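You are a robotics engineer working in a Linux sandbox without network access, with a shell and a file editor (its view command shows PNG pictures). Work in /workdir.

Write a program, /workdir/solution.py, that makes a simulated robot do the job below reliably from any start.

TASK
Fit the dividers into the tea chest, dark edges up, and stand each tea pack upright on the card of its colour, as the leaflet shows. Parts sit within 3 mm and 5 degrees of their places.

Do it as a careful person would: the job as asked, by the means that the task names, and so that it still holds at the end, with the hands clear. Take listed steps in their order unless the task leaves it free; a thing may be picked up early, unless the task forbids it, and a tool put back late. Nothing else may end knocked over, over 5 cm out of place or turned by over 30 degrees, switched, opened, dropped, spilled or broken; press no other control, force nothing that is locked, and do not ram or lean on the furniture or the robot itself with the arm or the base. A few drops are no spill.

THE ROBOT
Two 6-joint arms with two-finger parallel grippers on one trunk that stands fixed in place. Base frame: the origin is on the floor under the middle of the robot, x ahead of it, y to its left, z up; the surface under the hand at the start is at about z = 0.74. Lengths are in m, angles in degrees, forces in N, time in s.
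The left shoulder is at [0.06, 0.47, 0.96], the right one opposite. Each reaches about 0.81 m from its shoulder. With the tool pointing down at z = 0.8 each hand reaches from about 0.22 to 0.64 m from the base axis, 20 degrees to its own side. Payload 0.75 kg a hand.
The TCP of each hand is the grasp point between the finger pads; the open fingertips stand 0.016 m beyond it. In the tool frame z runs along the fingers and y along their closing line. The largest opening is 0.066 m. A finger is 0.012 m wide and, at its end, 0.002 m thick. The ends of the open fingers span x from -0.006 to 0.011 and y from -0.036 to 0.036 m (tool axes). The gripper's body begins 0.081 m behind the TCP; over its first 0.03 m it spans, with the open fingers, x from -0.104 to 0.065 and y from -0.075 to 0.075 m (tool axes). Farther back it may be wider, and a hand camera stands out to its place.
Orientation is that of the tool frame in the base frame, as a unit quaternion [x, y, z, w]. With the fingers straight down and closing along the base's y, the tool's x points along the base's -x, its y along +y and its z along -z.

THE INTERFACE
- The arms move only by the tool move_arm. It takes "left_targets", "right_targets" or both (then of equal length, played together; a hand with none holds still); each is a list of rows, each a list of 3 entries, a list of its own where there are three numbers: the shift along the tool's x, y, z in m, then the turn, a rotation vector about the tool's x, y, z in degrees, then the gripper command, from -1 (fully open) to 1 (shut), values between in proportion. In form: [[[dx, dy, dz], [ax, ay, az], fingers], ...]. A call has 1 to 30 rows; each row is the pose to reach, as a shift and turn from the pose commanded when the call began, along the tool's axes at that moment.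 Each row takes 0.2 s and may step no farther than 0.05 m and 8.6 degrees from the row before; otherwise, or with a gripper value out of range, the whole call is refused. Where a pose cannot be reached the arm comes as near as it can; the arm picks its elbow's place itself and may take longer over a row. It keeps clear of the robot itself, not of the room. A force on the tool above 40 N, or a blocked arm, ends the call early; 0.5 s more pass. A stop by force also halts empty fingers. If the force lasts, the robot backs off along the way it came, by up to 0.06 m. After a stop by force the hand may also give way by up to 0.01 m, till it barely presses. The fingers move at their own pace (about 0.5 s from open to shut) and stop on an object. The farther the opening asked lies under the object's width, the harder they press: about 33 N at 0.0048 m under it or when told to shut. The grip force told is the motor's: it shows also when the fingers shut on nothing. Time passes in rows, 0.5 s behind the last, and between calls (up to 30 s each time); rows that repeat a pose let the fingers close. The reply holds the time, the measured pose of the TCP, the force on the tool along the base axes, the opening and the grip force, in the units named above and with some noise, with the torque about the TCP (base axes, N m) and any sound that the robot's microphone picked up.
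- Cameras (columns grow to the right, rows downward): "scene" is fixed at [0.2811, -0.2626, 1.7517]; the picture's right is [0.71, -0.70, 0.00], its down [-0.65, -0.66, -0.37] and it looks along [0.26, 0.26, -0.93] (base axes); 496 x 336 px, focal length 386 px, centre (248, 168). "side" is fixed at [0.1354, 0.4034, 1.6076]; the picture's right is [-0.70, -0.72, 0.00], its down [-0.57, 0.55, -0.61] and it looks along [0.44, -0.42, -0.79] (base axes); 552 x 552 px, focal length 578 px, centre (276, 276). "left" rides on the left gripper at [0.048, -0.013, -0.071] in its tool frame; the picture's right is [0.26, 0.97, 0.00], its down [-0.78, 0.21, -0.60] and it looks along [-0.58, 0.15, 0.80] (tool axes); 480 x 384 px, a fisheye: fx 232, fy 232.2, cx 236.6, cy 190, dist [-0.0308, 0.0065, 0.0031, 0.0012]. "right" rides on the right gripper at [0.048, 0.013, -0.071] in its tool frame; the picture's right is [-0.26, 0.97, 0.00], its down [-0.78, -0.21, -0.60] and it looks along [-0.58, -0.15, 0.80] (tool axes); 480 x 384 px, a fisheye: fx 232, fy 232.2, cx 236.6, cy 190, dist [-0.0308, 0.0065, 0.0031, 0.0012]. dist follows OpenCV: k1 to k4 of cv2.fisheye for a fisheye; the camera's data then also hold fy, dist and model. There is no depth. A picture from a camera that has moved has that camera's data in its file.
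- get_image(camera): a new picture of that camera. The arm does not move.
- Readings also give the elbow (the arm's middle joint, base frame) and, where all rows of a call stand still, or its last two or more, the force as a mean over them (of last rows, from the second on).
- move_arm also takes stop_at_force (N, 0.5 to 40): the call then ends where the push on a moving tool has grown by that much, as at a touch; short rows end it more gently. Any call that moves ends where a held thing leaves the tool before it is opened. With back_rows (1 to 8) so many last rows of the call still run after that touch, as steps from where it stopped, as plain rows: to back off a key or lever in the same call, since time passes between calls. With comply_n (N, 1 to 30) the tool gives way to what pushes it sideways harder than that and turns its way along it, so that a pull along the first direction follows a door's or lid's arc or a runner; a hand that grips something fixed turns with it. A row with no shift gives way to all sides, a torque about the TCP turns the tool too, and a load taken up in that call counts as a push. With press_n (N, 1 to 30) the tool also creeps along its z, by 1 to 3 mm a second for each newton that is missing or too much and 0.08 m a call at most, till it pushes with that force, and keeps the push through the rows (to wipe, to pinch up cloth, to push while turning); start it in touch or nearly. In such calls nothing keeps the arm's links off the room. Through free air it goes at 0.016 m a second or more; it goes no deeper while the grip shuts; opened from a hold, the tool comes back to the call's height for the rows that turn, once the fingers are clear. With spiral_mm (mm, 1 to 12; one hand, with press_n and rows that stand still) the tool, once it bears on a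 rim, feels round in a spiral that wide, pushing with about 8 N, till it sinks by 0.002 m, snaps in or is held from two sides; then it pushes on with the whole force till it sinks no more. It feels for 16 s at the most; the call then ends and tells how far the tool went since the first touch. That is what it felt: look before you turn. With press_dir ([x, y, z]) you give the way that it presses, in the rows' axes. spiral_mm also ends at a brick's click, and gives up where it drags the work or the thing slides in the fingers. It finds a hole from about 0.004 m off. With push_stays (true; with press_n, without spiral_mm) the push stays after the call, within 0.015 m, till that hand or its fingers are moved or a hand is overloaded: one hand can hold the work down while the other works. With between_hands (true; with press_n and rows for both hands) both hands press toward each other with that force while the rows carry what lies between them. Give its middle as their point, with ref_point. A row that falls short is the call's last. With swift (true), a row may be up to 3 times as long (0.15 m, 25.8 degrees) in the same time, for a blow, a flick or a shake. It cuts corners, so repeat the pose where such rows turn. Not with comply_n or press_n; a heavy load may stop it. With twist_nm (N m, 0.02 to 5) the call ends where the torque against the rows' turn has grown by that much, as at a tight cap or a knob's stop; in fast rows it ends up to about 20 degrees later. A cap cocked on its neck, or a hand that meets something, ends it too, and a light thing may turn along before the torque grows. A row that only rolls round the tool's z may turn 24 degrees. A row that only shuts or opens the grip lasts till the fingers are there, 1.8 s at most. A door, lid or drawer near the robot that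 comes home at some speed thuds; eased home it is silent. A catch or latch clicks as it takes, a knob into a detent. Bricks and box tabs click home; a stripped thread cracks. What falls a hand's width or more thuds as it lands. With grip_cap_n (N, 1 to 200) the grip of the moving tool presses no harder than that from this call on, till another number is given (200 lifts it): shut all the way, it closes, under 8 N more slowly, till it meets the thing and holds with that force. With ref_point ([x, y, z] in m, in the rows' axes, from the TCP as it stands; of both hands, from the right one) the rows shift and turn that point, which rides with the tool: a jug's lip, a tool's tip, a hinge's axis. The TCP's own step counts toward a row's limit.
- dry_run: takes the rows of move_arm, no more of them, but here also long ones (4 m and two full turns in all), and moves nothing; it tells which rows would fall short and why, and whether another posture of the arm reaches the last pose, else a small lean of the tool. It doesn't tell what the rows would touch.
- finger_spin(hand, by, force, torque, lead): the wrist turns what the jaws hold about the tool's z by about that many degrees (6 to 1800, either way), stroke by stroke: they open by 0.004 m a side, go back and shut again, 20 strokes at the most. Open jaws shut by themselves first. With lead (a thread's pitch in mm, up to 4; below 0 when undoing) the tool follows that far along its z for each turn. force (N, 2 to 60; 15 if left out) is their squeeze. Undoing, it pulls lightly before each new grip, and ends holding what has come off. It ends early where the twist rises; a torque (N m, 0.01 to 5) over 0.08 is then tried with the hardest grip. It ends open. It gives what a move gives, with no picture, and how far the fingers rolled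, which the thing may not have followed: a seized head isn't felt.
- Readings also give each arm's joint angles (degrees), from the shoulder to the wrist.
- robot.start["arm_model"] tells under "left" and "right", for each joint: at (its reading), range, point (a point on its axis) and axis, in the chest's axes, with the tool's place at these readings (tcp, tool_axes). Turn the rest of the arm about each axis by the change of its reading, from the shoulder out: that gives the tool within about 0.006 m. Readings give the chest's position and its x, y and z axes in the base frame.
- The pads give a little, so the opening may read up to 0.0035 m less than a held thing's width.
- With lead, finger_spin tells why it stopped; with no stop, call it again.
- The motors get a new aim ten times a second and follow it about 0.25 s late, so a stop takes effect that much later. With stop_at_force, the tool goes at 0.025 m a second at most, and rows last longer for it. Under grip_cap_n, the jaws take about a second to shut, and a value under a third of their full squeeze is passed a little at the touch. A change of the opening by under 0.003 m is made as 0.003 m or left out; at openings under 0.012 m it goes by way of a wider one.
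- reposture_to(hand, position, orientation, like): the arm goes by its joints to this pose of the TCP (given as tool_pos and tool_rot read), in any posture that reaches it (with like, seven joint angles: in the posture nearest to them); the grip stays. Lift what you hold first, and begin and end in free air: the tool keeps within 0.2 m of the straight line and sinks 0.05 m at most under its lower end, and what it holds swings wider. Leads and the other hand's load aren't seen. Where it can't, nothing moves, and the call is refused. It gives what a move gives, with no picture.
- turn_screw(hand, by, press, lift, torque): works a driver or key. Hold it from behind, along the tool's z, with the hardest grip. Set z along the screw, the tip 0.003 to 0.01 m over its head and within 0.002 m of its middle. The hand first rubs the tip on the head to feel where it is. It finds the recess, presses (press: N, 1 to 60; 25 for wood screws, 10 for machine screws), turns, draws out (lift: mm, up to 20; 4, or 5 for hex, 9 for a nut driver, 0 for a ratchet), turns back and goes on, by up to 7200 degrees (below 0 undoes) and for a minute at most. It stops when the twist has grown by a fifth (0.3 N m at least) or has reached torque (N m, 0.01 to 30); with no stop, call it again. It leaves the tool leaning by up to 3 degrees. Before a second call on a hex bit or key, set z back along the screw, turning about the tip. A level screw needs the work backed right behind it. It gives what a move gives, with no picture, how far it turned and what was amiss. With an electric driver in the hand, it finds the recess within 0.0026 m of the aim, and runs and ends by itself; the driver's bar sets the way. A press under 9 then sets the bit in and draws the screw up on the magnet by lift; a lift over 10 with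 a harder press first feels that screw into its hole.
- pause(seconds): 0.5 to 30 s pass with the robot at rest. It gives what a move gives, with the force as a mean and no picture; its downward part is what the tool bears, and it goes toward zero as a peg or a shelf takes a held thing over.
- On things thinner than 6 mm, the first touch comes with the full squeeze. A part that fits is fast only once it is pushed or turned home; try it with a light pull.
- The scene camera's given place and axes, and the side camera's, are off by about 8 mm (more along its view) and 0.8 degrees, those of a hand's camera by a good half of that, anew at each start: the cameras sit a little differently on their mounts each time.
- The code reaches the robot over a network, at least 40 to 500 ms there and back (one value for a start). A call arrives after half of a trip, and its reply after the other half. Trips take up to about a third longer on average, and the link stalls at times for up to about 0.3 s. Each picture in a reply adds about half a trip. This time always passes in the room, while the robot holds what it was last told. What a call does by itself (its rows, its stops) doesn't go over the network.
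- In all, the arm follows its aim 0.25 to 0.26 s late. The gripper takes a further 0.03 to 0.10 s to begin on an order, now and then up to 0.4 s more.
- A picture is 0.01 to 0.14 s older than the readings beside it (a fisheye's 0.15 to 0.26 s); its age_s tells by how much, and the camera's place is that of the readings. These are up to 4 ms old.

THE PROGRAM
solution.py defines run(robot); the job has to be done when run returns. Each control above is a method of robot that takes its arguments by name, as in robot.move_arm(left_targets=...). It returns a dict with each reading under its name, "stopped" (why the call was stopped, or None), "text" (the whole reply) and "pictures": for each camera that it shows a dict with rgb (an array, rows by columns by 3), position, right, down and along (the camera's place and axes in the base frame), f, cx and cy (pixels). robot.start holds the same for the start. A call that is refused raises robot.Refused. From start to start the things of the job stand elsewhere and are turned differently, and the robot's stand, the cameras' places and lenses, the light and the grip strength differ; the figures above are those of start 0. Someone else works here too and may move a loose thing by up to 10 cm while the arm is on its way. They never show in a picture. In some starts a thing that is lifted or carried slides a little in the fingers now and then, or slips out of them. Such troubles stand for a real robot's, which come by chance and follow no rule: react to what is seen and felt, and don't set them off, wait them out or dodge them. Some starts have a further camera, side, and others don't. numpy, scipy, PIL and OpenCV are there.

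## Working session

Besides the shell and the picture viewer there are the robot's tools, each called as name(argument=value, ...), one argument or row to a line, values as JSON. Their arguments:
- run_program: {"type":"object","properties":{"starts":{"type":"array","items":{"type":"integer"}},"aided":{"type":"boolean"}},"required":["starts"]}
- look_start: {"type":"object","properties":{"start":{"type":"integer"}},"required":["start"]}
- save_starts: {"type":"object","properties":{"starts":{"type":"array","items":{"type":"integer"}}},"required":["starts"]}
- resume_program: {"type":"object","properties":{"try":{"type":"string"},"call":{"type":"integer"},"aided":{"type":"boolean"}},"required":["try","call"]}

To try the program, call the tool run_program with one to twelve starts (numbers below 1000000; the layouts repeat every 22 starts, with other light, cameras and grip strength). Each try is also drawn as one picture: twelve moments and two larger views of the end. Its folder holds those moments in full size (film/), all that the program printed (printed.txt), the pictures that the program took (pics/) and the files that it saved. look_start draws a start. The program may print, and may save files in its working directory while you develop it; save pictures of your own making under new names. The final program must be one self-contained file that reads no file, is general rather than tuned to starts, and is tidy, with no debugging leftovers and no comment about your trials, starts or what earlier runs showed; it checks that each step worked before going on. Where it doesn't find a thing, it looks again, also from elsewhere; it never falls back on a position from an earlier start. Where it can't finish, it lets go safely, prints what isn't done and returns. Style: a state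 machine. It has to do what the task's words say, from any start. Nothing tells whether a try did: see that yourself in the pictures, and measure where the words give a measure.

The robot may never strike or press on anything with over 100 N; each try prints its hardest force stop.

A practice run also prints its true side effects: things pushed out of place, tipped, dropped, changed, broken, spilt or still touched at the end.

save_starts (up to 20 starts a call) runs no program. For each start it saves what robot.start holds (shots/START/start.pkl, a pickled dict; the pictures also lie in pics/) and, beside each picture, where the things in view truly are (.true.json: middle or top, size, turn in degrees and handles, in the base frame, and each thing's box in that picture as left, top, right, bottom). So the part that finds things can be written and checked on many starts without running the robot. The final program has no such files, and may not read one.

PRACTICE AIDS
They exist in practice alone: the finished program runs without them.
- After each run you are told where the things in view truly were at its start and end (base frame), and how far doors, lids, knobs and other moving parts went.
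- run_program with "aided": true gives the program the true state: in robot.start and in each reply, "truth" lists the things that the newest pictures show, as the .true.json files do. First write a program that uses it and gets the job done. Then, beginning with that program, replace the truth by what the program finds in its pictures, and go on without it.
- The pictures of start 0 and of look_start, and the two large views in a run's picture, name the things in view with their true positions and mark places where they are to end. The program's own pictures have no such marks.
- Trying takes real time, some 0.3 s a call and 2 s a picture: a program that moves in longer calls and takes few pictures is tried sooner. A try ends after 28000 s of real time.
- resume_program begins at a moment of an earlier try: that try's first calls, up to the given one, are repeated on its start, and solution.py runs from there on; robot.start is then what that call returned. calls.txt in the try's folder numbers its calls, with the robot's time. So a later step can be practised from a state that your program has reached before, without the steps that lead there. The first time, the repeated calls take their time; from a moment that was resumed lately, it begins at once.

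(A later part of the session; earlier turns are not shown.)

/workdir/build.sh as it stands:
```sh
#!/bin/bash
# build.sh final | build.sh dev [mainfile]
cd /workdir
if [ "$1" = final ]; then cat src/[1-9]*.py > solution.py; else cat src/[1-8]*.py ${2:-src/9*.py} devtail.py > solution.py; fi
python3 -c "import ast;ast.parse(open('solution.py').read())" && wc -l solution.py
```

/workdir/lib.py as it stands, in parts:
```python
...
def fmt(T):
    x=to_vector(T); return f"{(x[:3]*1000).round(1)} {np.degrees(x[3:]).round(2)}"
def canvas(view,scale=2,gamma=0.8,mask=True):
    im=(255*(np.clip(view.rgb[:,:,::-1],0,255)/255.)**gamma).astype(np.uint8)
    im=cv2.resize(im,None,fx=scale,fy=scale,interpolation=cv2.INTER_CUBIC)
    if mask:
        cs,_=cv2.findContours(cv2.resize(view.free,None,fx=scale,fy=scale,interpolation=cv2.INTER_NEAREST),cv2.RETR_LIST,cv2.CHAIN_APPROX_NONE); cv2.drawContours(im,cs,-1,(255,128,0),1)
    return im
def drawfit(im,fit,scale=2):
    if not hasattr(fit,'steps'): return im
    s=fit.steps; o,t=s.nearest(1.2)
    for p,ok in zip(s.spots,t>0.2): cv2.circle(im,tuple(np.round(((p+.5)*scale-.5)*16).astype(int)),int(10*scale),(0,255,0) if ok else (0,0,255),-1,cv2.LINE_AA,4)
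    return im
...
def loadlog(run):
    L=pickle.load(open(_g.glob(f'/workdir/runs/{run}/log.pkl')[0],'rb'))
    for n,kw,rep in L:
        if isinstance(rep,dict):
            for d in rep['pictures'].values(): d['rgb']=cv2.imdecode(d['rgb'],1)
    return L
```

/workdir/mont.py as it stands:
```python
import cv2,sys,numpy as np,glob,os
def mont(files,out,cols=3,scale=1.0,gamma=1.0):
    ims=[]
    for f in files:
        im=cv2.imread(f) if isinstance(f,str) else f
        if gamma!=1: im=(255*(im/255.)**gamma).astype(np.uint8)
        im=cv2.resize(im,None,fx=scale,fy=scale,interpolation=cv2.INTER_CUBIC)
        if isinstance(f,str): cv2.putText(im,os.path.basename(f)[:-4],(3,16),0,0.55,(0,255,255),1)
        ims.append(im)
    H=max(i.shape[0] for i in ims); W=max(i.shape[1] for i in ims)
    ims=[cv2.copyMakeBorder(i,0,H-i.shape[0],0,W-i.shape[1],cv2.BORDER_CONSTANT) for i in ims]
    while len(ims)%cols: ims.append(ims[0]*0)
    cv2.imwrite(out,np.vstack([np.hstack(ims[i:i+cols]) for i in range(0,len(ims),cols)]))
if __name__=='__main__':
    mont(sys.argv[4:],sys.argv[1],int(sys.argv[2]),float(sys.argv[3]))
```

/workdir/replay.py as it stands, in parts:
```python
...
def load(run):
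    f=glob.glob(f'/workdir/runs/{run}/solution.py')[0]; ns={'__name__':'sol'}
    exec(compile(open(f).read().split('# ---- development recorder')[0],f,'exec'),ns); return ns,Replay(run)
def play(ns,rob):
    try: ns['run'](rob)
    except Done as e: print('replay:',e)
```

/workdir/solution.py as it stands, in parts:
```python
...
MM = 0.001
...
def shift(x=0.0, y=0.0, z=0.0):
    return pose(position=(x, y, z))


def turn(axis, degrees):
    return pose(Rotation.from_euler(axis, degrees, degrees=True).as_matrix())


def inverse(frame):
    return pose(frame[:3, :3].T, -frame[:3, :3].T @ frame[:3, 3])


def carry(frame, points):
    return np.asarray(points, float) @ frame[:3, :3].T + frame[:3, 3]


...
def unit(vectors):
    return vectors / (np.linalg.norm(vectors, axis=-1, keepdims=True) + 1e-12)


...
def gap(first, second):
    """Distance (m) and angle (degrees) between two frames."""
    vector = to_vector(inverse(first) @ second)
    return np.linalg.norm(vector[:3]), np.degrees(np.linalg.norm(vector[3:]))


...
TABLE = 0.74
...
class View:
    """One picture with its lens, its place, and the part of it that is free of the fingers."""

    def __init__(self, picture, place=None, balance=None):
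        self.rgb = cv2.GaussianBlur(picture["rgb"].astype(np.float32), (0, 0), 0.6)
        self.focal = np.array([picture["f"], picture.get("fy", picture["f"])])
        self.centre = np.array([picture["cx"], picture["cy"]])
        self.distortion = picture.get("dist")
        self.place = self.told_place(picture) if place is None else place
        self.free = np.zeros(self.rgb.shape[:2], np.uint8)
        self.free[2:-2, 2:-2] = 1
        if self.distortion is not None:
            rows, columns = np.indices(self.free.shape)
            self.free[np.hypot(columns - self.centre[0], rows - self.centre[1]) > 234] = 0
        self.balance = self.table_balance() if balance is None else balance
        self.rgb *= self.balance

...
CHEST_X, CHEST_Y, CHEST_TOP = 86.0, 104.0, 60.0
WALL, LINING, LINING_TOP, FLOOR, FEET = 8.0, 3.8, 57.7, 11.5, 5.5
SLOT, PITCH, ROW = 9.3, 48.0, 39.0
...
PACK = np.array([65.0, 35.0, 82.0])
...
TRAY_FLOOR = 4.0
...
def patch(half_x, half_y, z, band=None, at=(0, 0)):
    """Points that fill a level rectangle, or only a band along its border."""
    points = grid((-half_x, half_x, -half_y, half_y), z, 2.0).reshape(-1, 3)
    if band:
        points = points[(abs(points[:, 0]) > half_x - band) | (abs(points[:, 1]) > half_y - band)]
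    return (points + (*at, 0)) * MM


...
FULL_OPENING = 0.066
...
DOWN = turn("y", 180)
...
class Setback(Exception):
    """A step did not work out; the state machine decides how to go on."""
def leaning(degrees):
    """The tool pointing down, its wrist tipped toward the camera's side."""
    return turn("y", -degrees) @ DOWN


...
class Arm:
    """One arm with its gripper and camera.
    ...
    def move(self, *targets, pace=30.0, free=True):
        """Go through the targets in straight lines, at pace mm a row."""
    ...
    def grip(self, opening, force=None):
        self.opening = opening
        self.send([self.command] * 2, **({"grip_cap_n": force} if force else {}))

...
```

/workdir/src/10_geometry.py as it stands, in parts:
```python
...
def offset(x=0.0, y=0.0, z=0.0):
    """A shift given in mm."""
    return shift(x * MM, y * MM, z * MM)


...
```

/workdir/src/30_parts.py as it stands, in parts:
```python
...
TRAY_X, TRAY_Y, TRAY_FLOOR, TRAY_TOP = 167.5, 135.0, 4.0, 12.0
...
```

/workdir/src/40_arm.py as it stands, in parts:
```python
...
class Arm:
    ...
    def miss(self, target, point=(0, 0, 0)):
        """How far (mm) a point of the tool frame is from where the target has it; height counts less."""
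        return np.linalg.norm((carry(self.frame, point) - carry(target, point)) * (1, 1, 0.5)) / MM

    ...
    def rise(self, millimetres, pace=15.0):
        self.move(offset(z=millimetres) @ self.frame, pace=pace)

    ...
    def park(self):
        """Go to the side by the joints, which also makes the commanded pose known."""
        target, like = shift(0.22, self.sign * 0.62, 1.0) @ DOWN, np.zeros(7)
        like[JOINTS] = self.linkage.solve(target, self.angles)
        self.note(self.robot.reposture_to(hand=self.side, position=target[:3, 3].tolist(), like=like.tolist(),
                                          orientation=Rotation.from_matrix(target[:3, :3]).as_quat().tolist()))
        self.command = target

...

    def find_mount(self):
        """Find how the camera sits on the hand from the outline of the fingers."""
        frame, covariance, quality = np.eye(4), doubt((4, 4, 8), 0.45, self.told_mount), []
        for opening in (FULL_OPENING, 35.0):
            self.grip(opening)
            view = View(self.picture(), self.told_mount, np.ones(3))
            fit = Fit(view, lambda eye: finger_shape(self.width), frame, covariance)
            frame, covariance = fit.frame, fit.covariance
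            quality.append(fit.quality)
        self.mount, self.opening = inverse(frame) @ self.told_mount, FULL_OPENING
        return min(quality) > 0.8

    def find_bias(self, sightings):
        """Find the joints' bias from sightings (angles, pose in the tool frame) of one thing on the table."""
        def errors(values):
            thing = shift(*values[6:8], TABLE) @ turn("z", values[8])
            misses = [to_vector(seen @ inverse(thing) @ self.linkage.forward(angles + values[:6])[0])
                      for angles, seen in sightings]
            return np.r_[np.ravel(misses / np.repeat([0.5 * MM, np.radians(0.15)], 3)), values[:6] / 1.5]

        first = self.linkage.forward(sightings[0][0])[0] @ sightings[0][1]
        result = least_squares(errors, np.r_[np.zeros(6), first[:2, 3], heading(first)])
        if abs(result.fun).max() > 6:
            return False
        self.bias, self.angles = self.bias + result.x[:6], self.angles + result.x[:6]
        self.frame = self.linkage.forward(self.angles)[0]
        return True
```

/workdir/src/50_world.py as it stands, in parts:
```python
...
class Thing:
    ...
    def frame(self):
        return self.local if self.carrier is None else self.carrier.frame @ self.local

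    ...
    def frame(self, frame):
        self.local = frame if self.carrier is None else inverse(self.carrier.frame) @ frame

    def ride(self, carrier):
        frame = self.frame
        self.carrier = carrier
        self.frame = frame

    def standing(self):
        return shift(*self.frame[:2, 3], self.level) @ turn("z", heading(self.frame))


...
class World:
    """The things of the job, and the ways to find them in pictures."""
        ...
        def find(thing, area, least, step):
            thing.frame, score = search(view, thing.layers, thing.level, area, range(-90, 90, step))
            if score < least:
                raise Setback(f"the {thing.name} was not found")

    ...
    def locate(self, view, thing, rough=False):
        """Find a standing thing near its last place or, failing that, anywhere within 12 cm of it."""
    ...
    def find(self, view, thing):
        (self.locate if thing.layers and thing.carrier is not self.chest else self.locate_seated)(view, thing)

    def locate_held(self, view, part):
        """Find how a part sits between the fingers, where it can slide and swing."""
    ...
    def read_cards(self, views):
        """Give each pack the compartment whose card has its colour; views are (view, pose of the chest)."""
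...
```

```bash
cd /workdir && cat > src/60_skills.py <<'E'


# ---------------------------------------------------------------- handling

CLEAR = TABLE + 0.13
WORK_X = 0.325
SEAT_DEPTH = LINING_TOP - FLOOR


def best_hold(arm, frames, holds):
    """The first hold that is reached with ease at all the frames, or else the one with the most slack."""
    slacks = [min(7.0, *(arm.linkage.slack(frame @ hold) for frame in frames)) for hold in holds]
    return holds[int(np.argmax(slacks))], max(slacks)


def within_reach(arm, target):
    """The target, drawn toward the shoulder as far as needed."""
    for _ in range(40):
        if arm.linkage.slack(target) < 4:
            target = shift(*unit(arm.linkage.shoulder[:2] - target[:2, 3]) * 0.008) @ target
    return target


def travel(arm, target, height=CLEAR, pace=40.0):
    """Go to the target, crossing the bench with the tool at this height or above."""
    def lifted(frame):
        return within_reach(arm, shift(z=max(0.0, height - frame[2, 3])) @ frame)

    arm.move(lifted(arm.frame), lifted(target), target, pace=pace)


def grasp(world, arm, thing, hold, width, opening, force, heights):
    """Come down on a thing from the heights (mm), looking at each of them, and shut the fingers on it."""
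    arm.opening = opening
    travel(arm, within_reach(arm, offset(z=heights[0]) @ thing.frame @ hold))
    world.find(arm.look(), thing)
    for height, tolerance in ((heights[1], 3.0), (0, 2.0)):
        target = offset(z=height) @ thing.frame @ hold
        arm.settle(target, tolerance - 0.7)
        world.find(arm.look(), thing)
        if arm.miss(offset(z=height) @ thing.frame @ hold) > 15:
            raise Setback(f"the {thing.name} has moved")
        arm.settle(offset(z=height) @ thing.frame @ hold, tolerance)
    arm.grip(0.0, force)
    if abs(arm.width - width) > 4.5:
        raise Setback(f"the fingers missed the {thing.name}")


def release(arm, opening, rise):
    arm.move(arm.frame, free=False)
    arm.grip(opening)
    arm.rise(rise, pace=8.0)


def drag(world, arm, thing, hold, goal):
    """Slide a thing that is held by its wall to the goal."""
    target = goal @ inverse(thing.standing()) @ arm.frame
    aim = target
    for _ in range(3):
        if np.linalg.norm((target - arm.frame)[:2, 3]) > 5 * MM:
            arm.move(aim, pace=10.0, free=False)
            aim = shift(*np.clip((target - arm.frame)[:2, 3], -0.025, 0.025)) @ aim
    thing.frame = shift(*(arm.frame - target)[:2, 3]) @ goal
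    release(arm, 30.0, 70)
    world.locate(arm.look(), thing)


class Fitting:
    """A part in a hand on its way into its seat; poses are the part's, measured from that seat."""

    def __init__(self, world, arm, part):
        self.world, self.arm, self.part = world, arm, part

    def tool(self, place):
        return self.world.chest.frame @ self.part.seat @ place @ inverse(self.part.local)

    def place(self):
        return inverse(self.world.chest.frame @ self.part.seat) @ self.part.frame

    def look(self):
        if self.arm.width < self.part.WIDTH - 5:
            raise Setback(f"the {self.part.name} has slipped out")
        view = self.arm.look()
        self.world.locate_held(view, self.part)
        self.world.locate(view, self.world.chest)

    def settle(self, place, tolerance, point=(0, 0, 0)):
        self.arm.settle(self.tool(place), tolerance, carry(self.part.local, point), pace=6.0)

    def feel(self, *places, pace=2.0):
        self.arm.move(*map(self.tool, places), pace=pace, free=False)

    def stir(self, top, bottom, radius):
        """Go down in small circles, so that edges that meet slip past each other."""
        angles = np.radians(np.arange(0, 720, 45))
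        self.feel(*(offset(radius * np.cos(angle), radius * np.sin(angle), height)
                    for angle, height in zip(angles, np.linspace(top, bottom, len(angles)))), offset(z=bottom))


class DividerFitting(Fitting):
    """One lower corner goes into its slot first; then the divider swings down into the other."""

    ENTRY = SEAT_DEPTH - 10

    def cornered(self, x, y, z, lift, swing=0.0):
        """The near lower corner at x, y, z, the far one higher by lift and aside by swing (all in mm)."""
        half = self.part.length / 2
        pitch, yaw = np.degrees(np.arcsin(np.array([lift, swing]) / self.part.length))
        return offset(x - half, y, z) @ turn("z", yaw) @ turn("y", -pitch) @ offset(half)

    def ends(self):
        """How far the two lower corners are from their seats, in mm."""
        points = np.outer((-0.5, 0.5), (self.part.length * MM, 0, 0))
        return (carry(self.place(), points) - points) / MM

    def run(self):
        above = self.cornered(10, 0, SEAT_DEPTH + 20, 32)
        travel(self.arm, self.tool(above), CLEAR, pace=25.0)
        self.look()
        self.settle(above, 2.0)
        self.enter_near_slot()
        self.enter_far_slot()
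        self.push_home()

    def enter_near_slot(self):
        for reach in (1.5, 3.0, 4.5):
            self.settle(self.cornered(10, 0, self.ENTRY, 32), 1.0, (-self.part.length / 2 * MM, 0, 0))
            path = ((3, 0), (1, reach), (0, -reach), (-1, reach / 2), (-1, 0))
            self.feel(*(self.cornered(x, y, self.ENTRY, 32) for x, y in path))
            self.look()
            if self.ends()[0, 0] < 3.3 and abs(self.ends()[0, 1]) < 2:
                return
        raise Setback(f"the {self.part.name} does not enter its first slot")

    def enter_far_slot(self):
        for reach in (2.0, 3.5, 5.0):
            path = ((12, 0), (8, 0), (7, reach), (5, -reach), (4, reach / 2), (2, 0))
            self.feel(*(self.cornered(-1.5, 0, self.ENTRY, lift, swing) for lift, swing in path))
            self.look()
            if self.ends()[:, 2].max() < SEAT_DEPTH - 3:
                return
        raise Setback(f"the {self.part.name} does not enter its second slot")

    def push_home(self):
        self.feel(offset(z=self.ENTRY - 2), offset(z=14), pace=3.0)
        for radius in (0.0, 1.5, 2.5, 3.5):
            height = self.ends()[:, 2].mean()
            if radius or height > 19:
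                self.stir(height - 3, height - 10, max(radius, 1.5))
            if self.ends()[:, 2].mean() < 19:
                self.feel(offset(z=-4), pace=3.0)
            self.look()
            if self.ends()[:, 2].mean() < 1.5:
                return
        raise Setback(f"the {self.part.name} does not go home")


class PackFitting(Fitting):
    def run(self):
        travel(self.arm, within_reach(self.arm, self.tool(offset(-8, -8, PACK[2] + 14))), self.arm.frame[2, 3], pace=25.0)
        self.look()
        self.enter()
        self.centre()

    def enter(self):
        for _ in range(4):
            self.settle(offset(z=SEAT_DEPTH + 9), 1.5)
            self.look()
            self.settle(offset(z=SEAT_DEPTH + 7), 1.2)
            self.feel(offset(z=SEAT_DEPTH - 12), pace=4.0)
            if self.place()[2, 3] > (SEAT_DEPTH - 5) * MM:
                self.stir(SEAT_DEPTH - 3, SEAT_DEPTH - 12, 2.5)
            self.look()
            if self.place()[2, 3] < (SEAT_DEPTH - 5) * MM:
                return
        raise Setback(f"the {self.part.name} does not enter its compartment")

    def centre(self):
        self.feel(offset(z=6), pace=5.0)
        for _ in range(4):
            self.settle(offset(z=4), 1.0)
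            self.feel(offset(z=-2))
            self.look()
            if np.linalg.norm(self.place()[:3, 3]) < 1.8 * MM:
                return
E
cat > src/90_job.py <<'E'


# ---------------------------------------------------------------- the job

def clearance(chest, tray):
    """The gap (mm) between the chest and a tray at these poses."""
    border = carry(inverse(tray) @ chest, patch(CHEST_X + 1, CHEST_Y + 1, 0, 2))[:, :2] / MM
    beyond = abs(border) - (TRAY_X - 20, TRAY_Y - 20)
    return (np.linalg.norm(np.maximum(beyond, 0), axis=1) + np.minimum(beyond.max(1), 0)).min() - 20


class Job:
    """The state machine: each state does one step, checks it, and returns the next state."""

    def __init__(self, robot):
        self.robot, self.world = robot, World()
        self.left, self.right = Arm(robot, "left"), Arm(robot, "right")
        self.arm, self.part, self.homes = None, None, {}

    def run(self):
        state = self.survey
        while state is not None:
            try:
                state = state()
            except Setback as setback:
                print(setback)
                state = None

    def use(self, arm):
        if self.arm not in (arm, None):
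            self.arm.move(within_reach(self.arm, shift(z=max(0.0, CLEAR + 0.06 - self.arm.frame[2, 3])) @ self.arm.frame))
            self.arm.park()
        self.arm = arm
        return arm

    def view(self, thing, x, y, z, yaw, lean):
        """Look at a thing with the hand in use from this place near it; y and yaw count toward that arm's side."""
        arm = self.arm
        arm.opening = FULL_OPENING
        place = offset(x, arm.sign * y, z) @ turn("z", -arm.sign * yaw) @ leaning(lean)
        travel(arm, within_reach(arm, thing.standing() @ place))
        return arm.look()

    def survey(self):
        self.left.park()
        self.right.park()
        self.world.survey(View(self.robot.get_image(camera="scene")["pictures"]["scene"]))
        return self.calibrate

    def calibrate(self):
        world, views = self.world, []
        for arm in (self.right, self.left):
            travel(self.use(arm), shift(0.33, arm.sign * 0.25, 0.92) @ turn("z", -arm.sign * 60) @ DOWN)
            if not arm.find_mount():
                raise Setback(f"the {arm.side} fingers are not to be seen")
            sightings = []
            for place in ((-160, 20, 120, 0, 5), (-150, 180, 150, 55, 0), (-70, 70, 220, 40, 15), (-20, 120, 140, 90, 10)):
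                view = self.view(world.chest, *place)
                world.locate(view, world.chest, rough=True)
                sightings.append((arm.angles, inverse(arm.frame) @ world.chest.frame))
                views.append((view, world.chest.frame))
            if not arm.find_bias(sightings):
                raise Setback("the chest moved while it was measured")
            tray, things = (world.tea_tray, world.packs) if arm is self.right else (world.divider_tray, [world.holder])
            view = self.view(tray, -40, 0, 240, 0, 0)
            for thing in (*things, tray):
                try:
                    world.locate(view, thing)
                except Setback as setback:
                    print(setback)
        world.read_cards(views)
        return self.bring_tray

    def slide_tray(self, goal):
        arm, holder = self.use(self.left), self.world.holder
        grasp(self.world, arm, holder, self.rim, 4.0, 24.0, 200, (80, 20))
        drag(self.world, arm, holder, self.rim, goal)

    def bring_tray(self):
        world, long = self.world, self.world.dividers[0]
        tool = offset(z=70) @ long.frame @ long.hold(5)
        pull = (within_reach(self.left, tool) - tool)[:2, 3]
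        world.divider_tray.frame, world.holder.frame = world.divider_tray.standing(), world.holder.standing()
        world.divider_tray.ride(world.holder)
        if pull.any():
            self.rim = world.divider_tray.local @ offset(2 - TRAY_X, 0, TRAY_FLOOR + 1) @ turn("y", -8) @ turn("z", -90) @ leaning(0)
            self.homes[world.holder] = world.holder.standing()
            self.slide_tray(shift(*(pull + 0.02 * unit(pull))) @ world.holder.standing())
        return self.bring_chest

    def bring_chest(self):
        world, chest = self.world, self.world.chest

        def merit(frame):
            slack = min(self.left.linkage.slack(frame @ offset(-PITCH / 2, -PITCH, 40) @ leaning(20)),
                        self.right.linkage.slack(frame @ offset(ROW, 1.5 * PITCH, 140) @ leaning(25)))
            return slack + min(0, *(clearance(frame, tray.frame) - 15 for tray in (world.tea_tray, world.divider_tray)))

        self.homes[chest] = chest.standing()
        goal = max((shift(WORK_X, y) @ turn("z", 3) for y in np.arange(-0.08, 0.08, 0.005)), key=merit)
        arm = self.use(self.left if chest.frame[1, 3] > 0 else self.right)
        wall = offset((WALL + LINING) / 2 - CHEST_X, arm.sign * 13, CHEST_TOP - 18) @ turn("y", -8) @ turn("z", -90 * arm.sign)
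        hold, _ = best_hold(arm, (chest.frame, goal), [wall @ leaning(lean) for lean in (5, 15, 25, 35)])
        grasp(world, arm, chest, hold, WALL + LINING, 34.0, 200, (70, 30))
        drag(world, arm, chest, hold, goal)
        return self.choose_part

    def choose_part(self):
        world = self.world
        self.part = next((part for part in world.dividers + world.packs if part.carrier is not world.chest), None)
        if self.part not in world.dividers and world.holder in self.homes:
            return self.return_tray
        return self.return_chest if self.part is None else self.pick_part

    def pick_part(self):
        world, part = self.world, self.part
        seat = world.chest.frame @ part.seat
        if part in world.dividers:
            arm, leans, lift = self.use(self.left), (5, 10, 15, 20, 25), 72
        else:
            arm, leans, lift = self.use(self.right), range(10, 46, 4), 110
            if (part.frame[:2, 3] - arm.linkage.shoulder[:2]) @ part.frame[:2, 0] < 0:
                part.frame = part.frame @ turn("z", 180)
        frames = [offset(z=height) @ frame for frame in (part.frame, seat) for height in (0, 55)]
        hold, _ = best_hold(arm, frames, [part.hold(lean) for lean in leans])
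        grasp(world, arm, part, hold, part.WIDTH, part.OPENING, part.FORCE, (part.DEPTH + 55, part.DEPTH + 12))
        part.ride(arm)
        arm.move(offset(z=25) @ arm.frame, within_reach(arm, offset(z=lift) @ arm.frame), pace=12.0)
        return self.fit_part

    def fit_part(self):
        world, arm, part = self.world, self.arm, self.part
        (DividerFitting if part in world.dividers else PackFitting)(world, arm, part).run()
        part.ride(world.chest)
        release(arm, part.RELEASE, 55)
        return self.check_part

    def check_part(self):
        self.arm.grip(FULL_OPENING)
        self.world.find(self.arm.look(), self.part)
        print(self.part.name, np.round(np.multiply(gap(self.part.local, self.part.seat), (1000, 1)), 1))
        return self.choose_part

    def return_tray(self):
        self.slide_tray(self.homes.pop(self.world.holder))
        return self.choose_part

    def return_chest(self):
        world, chest, home = self.world, self.world.chest, self.homes[self.world.chest]
        arm = self.use(self.left if home[1, 3] > 0 else self.right)
        push = offset(-CHEST_X - 5, 0, 45) @ leaning(20)
        world.locate(self.view(chest, -CHEST_X - 10, 0, 110, 0, 20), chest)
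        arm.settle(chest.frame @ offset(-8, 0, 25) @ push, 3)
        arm.move(chest.frame @ offset(-8) @ push, pace=8.0)
        arm.move(within_reach(arm, home @ offset(-CHEST_X - 5, 0, 45) @ leaning(35)), pace=8.0, free=False)
        arm.move(offset(-10) @ arm.frame, offset(-30, 0, 80) @ arm.frame, pace=10.0, free=False)
        self.use(None)


def run(robot):
    Job(robot).run()
E
cat > devtail.py <<'E'


# ---- development recorder
import pickle as _pickle, traceback as _tb
class _Rec:
    def __init__(s,r):
        s.r=r; s.start=r.start; s.Refused=r.Refused; s.log=[('start',{},s.slim(r.start))]
    def slim(s,rep):
        rep=dict(rep); rep['pictures']={k:{**d,'rgb':cv2.imencode('.png',d['rgb'])[1]} for k,d in rep.get('pictures',{}).items()}; return rep
    def __getattr__(s,name):
        def call(**kw):
            try: rep=getattr(s.r,name)(**kw)
            except s.r.Refused as e:
                s.log.append((name,kw,str(e))); raise
            s.log.append((name,kw,s.slim(rep))); return rep
        return call
_run=run
def run(robot):
    global REC
    REC=_Rec(robot)
    try: _run(REC)
    finally: _pickle.dump(REC.log,open('log.pkl','wb'))
E
cat > trace.py <<'E'
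"""trace.py RUN: replay a try, write runs/RUN/trace.txt and annotated pictures to /tmp/tr/RUN/NNNN.jpg"""
import sys,os,replay,lib,traceback
from lib import np,cv2,fmt
def trace(run,hook=None):
    ns,rob=replay.load(run); out=open(f'/workdir/runs/{run}/trace.txt','w') if os.access(f'/workdir/runs/{run}',os.W_OK) else open(f'/tmp/{run}.txt','w'); d=f'/tmp/tr/{run}'; os.makedirs(d,exist_ok=True)
    def P(*a): print(f'{rob.i:4d}',*a,file=out)
    ns['print']=lambda *a:P('PRINT',*a); inv=ns['inverse']; st={'fit':None}
    def wrap(cls,name,before=None,after=None):
        if cls is None: f=ns[name]
        elif name in ns[cls].__dict__: f=getattr(ns[cls],name)
        else: return
        def g(*a,**k):
            if before: before(*a,**k)
            r=f(*a,**k)
            if after: after(r,*a,**k)
            return r
        g.__name__=name
        if cls is None: ns[name]=g
        else: setattr(ns[cls],name,g)
    def afit(f,w,view,thing,frame,cov,*a,**k):
        P(f'      fit {thing.name} q={f.quality:.2f} n={f.count} d=',fmt(inv(frame)@f.frame))
        if not hasattr(view,'fits'): view.fits={}; view.i=rob.i
        if thing not in view.fits or f.quality>=view.fits[thing].quality: view.fits[thing]=f
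        im=lib.canvas(view,2,mask=False)
        for g in view.fits.values(): lib.drawfit(im,g)
        cv2.putText(im,f'{view.i} '+' '.join(f'{t.name[:6]} {g.quality:.2f}' for t,g in view.fits.items()),(5,25),0,0.8,(0,255,255),2)
        cv2.imwrite(f'{d}/{view.i:04d}.jpg',im,[1,92])
    wrap('World','fit',after=afit)
    def amove(r,arm,*t,**k):
        e=ns['to_vector'](arm.frame@inv(t[-1])); rep=rob.log[rob.i][2]; F=st['fit']; x=''
        if F and F.part.carrier is arm: x='  at '+(str(F.ends().ravel().round(1)) if hasattr(F,'ends') else fmt(F.place()))
        P(f"   {'move' if k.get('free',True) else 'FEEL'} {arm.side[0]} {(t[-1][:3,3]*1e3).round(0)} err {((arm.frame-t[-1])[:3,3]*1e3).round(1)} {np.degrees(e[3:]).round(1)} w={arm.width:.1f} F={rep[arm.side+'_ft_force']}{x}")
    wrap('Arm','move',after=amove)
    def asend(r,arm,*a,**k):
        t=rob.log[rob.i][2]['text']
        for l in t.split('\n'):
            if not any(l.startswith(p) for p in('time','left_','right_','chest ','truth')) and l.strip() and l not in st: st[l]=1; P('TEXT',l[:200])
    wrap('Arm','send',after=asend)
    wrap('Arm','grip',after=lambda r,arm,*a:P('   grip',a,'w=%.1f'%arm.width))
    wrap('Arm','find_bias',after=lambda r,arm,*a:P('   bias',r,arm.bias))
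    wrap('Arm','find_mount',after=lambda r,arm,*a:P('   mount',r,fmt(arm.mount@inv(arm.told_mount))))
    wrap('Fitting','__init__',after=lambda r,F,*a:st.update(fit=F))
    wrap('Fitting','look',after=lambda r,F,*a,**k:P('   SEEN',F.ends().ravel().round(1) if hasattr(F,'ends') else '',fmt(F.place())))
    for cls in('DividerFitting','PackFitting'):
        for n,f in list(ns[cls].__dict__.items()):
            if callable(f) and n not in('cornered','ends'): wrap(cls,n,before=lambda *a,n=n,**k:P('  >',n))
    for n,f in list(ns['Job'].__dict__.items()):
        if callable(f) and f.__code__.co_argcount==1 and n!='run': wrap('Job',n,before=lambda j,n=n:P('STATE',n,j.part and j.part.name,'t=%.0f'%rob.time))
    if hook: hook(ns,rob,wrap,P)
    try: replay.play(ns,rob)
    except Exception: P(traceback.format_exc())
    out.close(); return out.name
if __name__=='__main__':
    for r in sys.argv[1:]: print(trace(r))
E
cat > show.py <<'E'
"""show.py RUN cols scale i j k...: montage of annotated (or raw) pictures"""
import sys,os,cv2,pickle
from mont import mont
run=sys.argv[1]; L=None; ims=[]
for a in sys.argv[4:]:
    raw=a.endswith('r'); i=int(a.rstrip('r')); f=f'/tmp/tr/{run}/{i:04d}.jpg'
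    if os.path.exists(f) and not raw: ims.append(cv2.imread(f)); continue
    L=L or pickle.load(open(f'/workdir/runs/{run}/log.pkl','rb'))
    im=cv2.resize(cv2.imdecode(list(L[i][2]['pictures'].values())[0]['rgb'],1)[:,:,::-1],None,fx=2,fy=2,interpolation=cv2.INTER_CUBIC); cv2.putText(im,str(i),(5,25),0,0.8,(0,255,255),2); ims.append(im)
mont(ims,'/workdir/v/m.png',int(sys.argv[2]),float(sys.argv[3]))
E
./build.sh dev; python3 -m pyflakes solution.py 2>&1 | head
```

```text
1231 solution.py
python3.13: No module named pyflakes
```

run_program(
  starts=[5],
  aided=true,
)

```text
start 5: the program ran to its end; ended at 94 s after 56 calls; force stops 0; side effects: tc chest is still touched; picture: runs/013_start5/film.png
truly, at the start (base frame, m): long divider middle [0.648, 0.236, 0.773], turned -96.0 degrees; short divider middle [0.469, 0.255, 0.773], turned -96.0 degrees; short divider middle [0.529, 0.248, 0.773], turned -96.0 degrees; short divider middle [0.588, 0.242, 0.773], turned -96.0 degrees; black tea pack middle [0.507, -0.425, 0.785], turned -95.0 degrees; blue tea pack middle [0.423, -0.251, 0.785], turned -99.0 degrees; green tea pack middle [0.617, -0.354, 0.785], turned -99.0 degrees; yellow tea pack middle [0.406, -0.414, 0.785], turned -96.0 degrees; red tea pack middle [0.525, -0.262, 0.785], turned -98.0 degrees; orange tea pack middle [0.626, -0.273, 0.785], turned -97.0 degrees; purple tea pack middle [0.414, -0.333, 0.785], turned -94.0 degrees; white tea pack middle [0.516, -0.343, 0.785], turned -93.0 degrees; tea tray middle [0.516, -0.343, 0.746], turned -96.0 degrees; tea chest middle [0.502, -0.045, 0.77], turned -96.0 degrees; divider holder middle [0.559, 0.245, 0.753], turned -96.0 degrees; divider tray middle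 [0.578, 0.243, 0.746], turned -96.0 degrees
truly, at the end (base frame, m): long divider middle [0.59, 0.255, 0.773], turned -97.0 degrees; short divider middle [0.411, 0.276, 0.773], turned -97.0 degrees; short divider middle [0.471, 0.269, 0.773], turned -97.0 degrees; short divider middle [0.531, 0.262, 0.773], turned -97.0 degrees; black tea pack middle [0.507, -0.425, 0.785], turned -95.0 degrees; blue tea pack middle [0.423, -0.251, 0.785], turned -99.0 degrees; green tea pack middle [0.617, -0.354, 0.785], turned -99.0 degrees; yellow tea pack middle [0.406, -0.414, 0.785], turned -96.0 degrees; red tea pack middle [0.525, -0.262, 0.785], turned -98.0 degrees; orange tea pack middle [0.626, -0.273, 0.785], turned -97.0 degrees; purple tea pack middle [0.414, -0.333, 0.785], turned -94.0 degrees; white tea pack middle [0.516, -0.343, 0.785], turned -93.0 degrees; tea chest middle [0.502, -0.045, 0.77], turned -96.0 degrees; tea tray middle [0.516, -0.343, 0.746], turned -96.0 degrees; divider holder middle [0.501, 0.265, 0.753], turned -97.0 degrees; divider tray middle [0.52, 0.263, 0.746], turned -97.0 degrees
the orange pack is not to be seen
the right arm does not reach [ 0.24 -0.01  0.06]
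```

```bash
cd /workdir && sed -i 's/shift(WORK_X, y) @/shift(WORK_X, y, TABLE) @/' src/90_job.py && wc -l src/* && ./build.sh dev && cat $(python3 trace.py 013_start5) | cut -c1-150
```

```text
   81 src/10_geometry.py
  299 src/20_vision.py
  139 src/30_parts.py
  189 src/40_arm.py
  155 src/50_world.py
  185 src/60_skills.py
  161 src/90_job.py
 1209 total
1231 solution.py
   0 STATE survey None t=0
   3 STATE calibrate None t=5
   4 TEXT right joints allow a turn about the tool's z of: [190.0, -150.0]
   4    move r [ 330. -250.  920.] err [ 0.7 -1.7  3. ] [ 0.3 -0.2 -0.3] w=66.0 F=[-2.1, -2.5, -1.1]
   5    grip (66.0,) w=66.0
   7    grip (35.0,) w=35.0
   8    mount True [-5.6 -2.6  5.2] [ 0.14 -0.54  0.2 ]
   9 TEXT right joints allow a turn about the tool's z of: [110.0, -230.0]
   9    move r [360. -60. 876.] err [-0.5 -3.1  1.1] [-0.2  0.2  0.1] w=66.0 F=[-1.2, -2.7, -0.7]
  10       fit chest q=0.93 n=512 d= [-11.9   3.4   6.1] [-2.2  -2.12 -1.24]
  11 TEXT right joints allow a turn about the tool's z of: [180.0, -170.0]
  11    move r [ 339. -209.  906.] err [1.4 2.2 1.5] [ 0.1 -0.2 -0.2] w=66.0 F=[1.6, 1.7, 0.5]
  12       fit chest q=0.85 n=663 d= [ 1.7 -4.9 -8.1] [-0.99  0.65  0.44]
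  13 TEXT right joints allow a turn about the tool's z of: [160.0, -180.0]
  13    move r [ 431. -119.  976.] err [-2.3 -2.4  2.6] [-0.1  0.2 -0. ] w=66.0 F=[-2.4, -2.6, -1.7]
  14       fit chest q=0.91 n=679 d= [1.2 0.8 0.1] [ 0.8  -0.06 -0.8 ]
  15 TEXT right joints allow a turn about the tool's z of: [220.0, -120.0]
  15    move r [ 475. -172.  896.] err [-2.2 -0.2 -1.2] [-0.4  0.2 -0. ] w=66.0 F=[-1.3, -0.3, -0.5]
  16       fit chest q=0.82 n=710 d= [-5.9  1.4 -6.4] [-1.01  0.58  0.7 ]
  16    bias True [-0.   -0.64  1.4   3.56 -1.81 -3.19]
  17 TEXT right joints allow a turn about the tool's z of: [150.0, -200.0]
  17    move r [ 494. -355.  996.] err [-2.1  0.8 -0. ] [-0.3  0.4  0.2] w=66.0 F=[-1.9, -0.1, -1.2]
  18       fit red pack q=0.17 n=199 d= [-2.   2.4  0.6] [-0.23 -0.33  0.44]
  18       fit red pack q=0.87 n=216 d= [-23.   25.2  -3. ] [-0.05 -0.32  3.71]
  18       fit orange pack q=0.01 n=167 d= [ 0.5 -0.3  0.2] [0.03 0.05 0.02]
  18       fit orange pack q=0.45 n=93 d= [-16.3  29.3  -0.5] [-0.26 -0.04 15.03]
  18       fit orange pack q=0.52 n=90 d= [10.5 10.2 -0.1] [ -0.03  -0.12 -14.54]
  18 PRINT the orange pack is not to be seen
  18       fit yellow pack q=0.14 n=170 d= [-0.4  2.  -0.6] [-0.2   0.02  0.12]
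  18       fit yellow pack q=0.29 n=170 d= [-16.6   1.1  -0.5] [-0.25  0.03  4.75]
  18       fit yellow pack q=0.80 n=153 d= [-0.7 -5.  -0.8] [-0.35 -0.04 -6.84]
  18       fit green pack q=0.26 n=140 d= [-0.2  6.6  0.6] [ 0.02  0.1  -0.58]
  18       fit green pack q=0.94 n=158 d= [-21.5  27.2  -2.3] [ 0.2  -0.53  2.18]
  18       fit blue pack q=0.07 n=106 d= [0.  0.4 0.1] [-0.03  0.01 -0.06]
  18       fit blue pack q=0.95 n=76 d= [-25.5  20.5   1. ] [0.12 0.96 3.35]
  18       fit purple pack q=0.21 n=61 d= [0.  2.  0.1] [-0.17  0.01 -0.56]
  18       fit purple pack q=0.96 n=104 d= [-16.6  26.6  -1.8] [ 0.75  0.51 -4.46]
  18       fit white pack q=0.35 n=158 d= [-8.4  2.4 -0.5] [-0.1   0.14  0.02]
  18       fit white pack q=0.49 n=158 d= [ 5.  25.8  0.3] [-1.28 -0.09  8.06]
  18       fit white pack q=0.95 n=158 d= [ 0.2 -1.7 -2. ] [-0.38 -0.63  1.91]
  18       fit black pack q=0.08 n=216 d= [ 0.   2.2 -0.6] [0.01 0.01 0.11]
  18       fit black pack q=0.56 n=216 d= [-9.2 23.7 -4.9] [-0.05 -0.47  4.86]
  18       fit black pack q=0.74 n=216 d= [ 2.1 -5.3 -3.3] [ 0.08 -0.19  0.03]
  18       fit tea tray q=0.00 n=117 d= [-0.1  0.1  0.1] [ 0.    0.01 -0.08]
  18       fit tea tray q=0.87 n=127 d= [-18.6  25.4  -2.6] [-0.02 -0.33  0.86]
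  19 TEXT right joints allow a turn about the tool's z of: [150.0, -190.0]
  19    move r [ 492. -354.  996.] err [-0.5 -0.5  0.3] [ 0.   0.2 -0.1] w=66.0 F=[-1.0, 0.1, -1.4]
  21 TEXT left joints allow a turn about the tool's z of: [150.0, -190.0]
  21    move l [330. 250. 920.] err [-0.5  3.4  1.4] [-0.2 -0.3  0.5] w=66.0 F=[-1.3, 1.9, -1.1]
  22    grip (66.0,) w=66.0
  24    grip (35.0,) w=35.0
  25    mount True [-0.   1.6 -3.8] [ 0.04 -0.33  0.16]
  26 TEXT left joints allow a turn about the tool's z of: [230.0, -120.0]
  26    move l [351. -16. 876.] err [-0.7  0.4  0.6] [ 0.1  0.2 -0.3] w=66.0 F=[-0.4, 3.1, -0.2]
  27       fit chest q=0.89 n=534 d= [-6.3 10.8 10.5] [2.7  1.44 3.64]
  28 TEXT left joints allow a turn about the tool's z of: [160.0, -180.0]
  28    move l [363. 143. 906.] err [ 0.2 -2.3 -2.1] [0.1 0.2 0.3] w=66.0 F=[2.5, -1.0, -0.3]
  29       fit chest q=0.89 n=654 d= [9.1 1.1 3. ] [ 0.35 -0.29  0.  ]
  30 TEXT left joints allow a turn about the tool's z of: [180.0, -170.0]
  30    move l [443.  32. 976.] err [-0.4  1.7 -1.3] [ 0.3  0.3 -0.2] w=66.0 F=[-3.1, 3.3, -1.0]
  31       fit chest q=0.83 n=668 d= [-6.2 -7.4 -2.5] [-0.77  0.24 -0.2 ]
  32 TEXT left joints allow a turn about the tool's z of: [120.0, -230.0]
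  32    move l [490.  71. 896.] err [ 0.4 -0.2 -4.6] [ 0.2 -0.   0.4] w=66.0 F=[2.9, -1.5, -0.1]
  33       fit chest q=0.87 n=695 d= [3.6 1.3 1. ] [ 0.58 -0.31  0.02]
  33    bias True [ 0.   -0.19  0.82 -0.57 -0.44 -2.35]
  34 TEXT left joints allow a turn about the tool's z of: [190.0, -150.0]
  34    move l [546. 243. 996.] err [-1.9  1.1 -3.6] [ 0.3  0.4 -0.2] w=66.0 F=[-2.2, 0.5, -0.9]
  35       fit divider holder q=0.10 n=790 d= [-2.9 -2.7 -0.3] [ 0.08 -0.27 -0.37]
  35       fit divider holder q=0.83 n=801 d= [-19.   13.1  -0.4] [ 0.14 -0.11  0.14]
  35       fit divider tray q=0.00 n=202 d= [0.  0.7 0.3] [ 0.04 -0.05  0.43]
  35       fit divider tray q=0.92 n=189 d= [-26.   13.2  -3.5] [-0.19 -0.39  0.09]
  35 STATE bring_tray None t=62
  36 TEXT left joints allow a turn about the tool's z of: [110.0, -230.0]
  36    move l [412. 259. 841.] err [ 0.3  0.9 -2.8] [-0.2 -0.   0.4] w=23.7 F=[-0.6, 0.8, 1.9]
  37       fit divider holder q=0.84 n=452 d= [-3.4 -0.1  1. ] [-0.16 -0.36 -0.19]
  38    move l [409. 259. 781.] err [ 0.7 -0.2  0.7] [-0.3 -0.2 -0.1] w=23.7 F=[0.8, -0.5, 0.0]
  39       fit divider holder q=0.83 n=215 d= [-0.8  0.1  1.3] [-0.25 -0.43  0.11]
  40    move l [408. 259. 761.] err [ 0.1  0.4 -0.3] [-0.1  0.1 -0.3] w=23.7 F=[0.4, 0.5, 1.1]
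  41       fit divider holder q=0.76 n=117 d= [-0.3  0.5  0.6] [-0.1  -0.47  0.1 ]
  42    grip (0.0, 200) w=3.0
  43 TEXT left joints allow a turn about the tool's z of: [120.0, -220.0]
  43    FEEL l [349. 282. 760.] err [ 1.8 -0.9  1.5] [-0.1 -0.4 -0. ] w=3.0 F=[3.7, -1.9, -4.9]
  44    FEEL l [350. 281. 762.] err [0. 0. 0.] [0. 0. 0.] w=3.0 F=[0.2, 1.1, -3.5]
  45    grip (30.0,) w=29.9
  46    move l [350. 282. 832.] err [ 1.1 -1.   2.9] [-0.2 -0.4 -0.1] w=29.9 F=[0.2, 0.4, -1.6]
  47       fit divider holder q=0.84 n=445 d= [ 1.2 -2.   1.3] [-0.24 -0.31 -0.74]
  47 STATE bring_chest None t=79
  48    move l [351. 281. 930.] err [-0.6  1.   1.2] [-0.1 -0.3  0. ] w=29.9 F=[0.2, 0.1, -1.9]
  50    move r [423. -59. 871.] err [ 0.7 -3.3 -0.2] [-0.2  0.2 -0.1] w=34.0 F=[-2.0, -1.6, 1.6]
  51       fit chest q=0.41 n=492 d= [1.8 9.9 0.2] [-0.04 -0.36 -1.95]
  51       fit chest q=0.90 n=542 d= [-12.3  10.7  -0.4] [ 0.11 -0.33 -1.99]
  52    move r [411. -45. 827.] err [ 0.7 -1.1 -1.9] [-0.1  0.   0.1] w=34.0 F=[-0.1, -0.1, 0.2]
  53       fit chest q=0.93 n=394 d= [-0.6 -0.8  0.5] [ 0.1  -0.23  0.08]
  54    move r [410. -46. 798.] err [ 0.8  0.  -1.4] [-0.2  0.  -0.2] w=34.0 F=[0.8, 0.6, 0.8]
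  55       fit chest q=0.90 n=313 d= [-0.1 -0.3  0.7] [ 0.25 -0.17  0.01]
  56    grip (0.0, 200) w=13.1
  56 PRINT the right arm does not reach [ 0.24 -0.01  0.06]
```

run_program(
  starts=[5],
  aided=true,
)

```text
start 5: the program ran to its end; ended at 264 s after 158 calls; force stops 0; side effects: tc short0 is still touched; picture: runs/014_start5/film.png
truly, at the start (base frame, m): long divider middle [0.648, 0.236, 0.773], turned -96.0 degrees; short divider middle [0.469, 0.255, 0.773], turned -96.0 degrees; short divider middle [0.529, 0.248, 0.773], turned -96.0 degrees; short divider middle [0.588, 0.242, 0.773], turned -96.0 degrees; black tea pack middle [0.507, -0.425, 0.785], turned -95.0 degrees; blue tea pack middle [0.423, -0.251, 0.785], turned -99.0 degrees; green tea pack middle [0.617, -0.354, 0.785], turned -99.0 degrees; yellow tea pack middle [0.406, -0.414, 0.785], turned -96.0 degrees; red tea pack middle [0.525, -0.262, 0.785], turned -98.0 degrees; orange tea pack middle [0.626, -0.273, 0.785], turned -97.0 degrees; purple tea pack middle [0.414, -0.333, 0.785], turned -94.0 degrees; white tea pack middle [0.516, -0.343, 0.785], turned -93.0 degrees; tea tray middle [0.516, -0.343, 0.746], turned -96.0 degrees; tea chest middle [0.502, -0.045, 0.77], turned -96.0 degrees; divider holder middle [0.559, 0.245, 0.753], turned -96.0 degrees; divider tray middle [0.578, 0.243, 0.746], turned -96.0 degrees
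truly, at the end (base frame, m): long divider middle [0.34, -0.033, 0.774], turned -91.0 degrees; short divider middle [0.337, 0.015, 0.826], turned -1.0 degrees; short divider middle [0.34, -0.082, 0.774], turned -1.0 degrees; short divider middle [0.34, -0.034, 0.774], turned -1.0 degrees; black tea pack middle [0.507, -0.425, 0.785], turned -95.0 degrees; blue tea pack middle [0.423, -0.251, 0.785], turned -99.0 degrees; green tea pack middle [0.617, -0.354, 0.785], turned -99.0 degrees; yellow tea pack middle [0.406, -0.414, 0.785], turned -96.0 degrees; red tea pack middle [0.525, -0.262, 0.785], turned -98.0 degrees; orange tea pack middle [0.626, -0.273, 0.785], turned -97.0 degrees; purple tea pack middle [0.414, -0.333, 0.785], turned -94.0 degrees; white tea pack middle [0.516, -0.343, 0.785], turned -93.0 degrees; tea chest middle [0.34, -0.033, 0.77], turned -91.0 degrees; raisin box middle [0.244, -0.817, 0.75], turned -8.0 degrees; cocoa drink box middle [0.12, -0.804, 0.757], turned -4.0 degrees; divider holder middle [0.497, 0.265, 0.753], turned -97.0 degrees
the orange pack is not to be seen
long divider [1.4 1.2]
short divider [1.2 0.4]
short divider [1.3 1.5]
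the left arm does not reach [ 0.45 -0.03  0.84]
```

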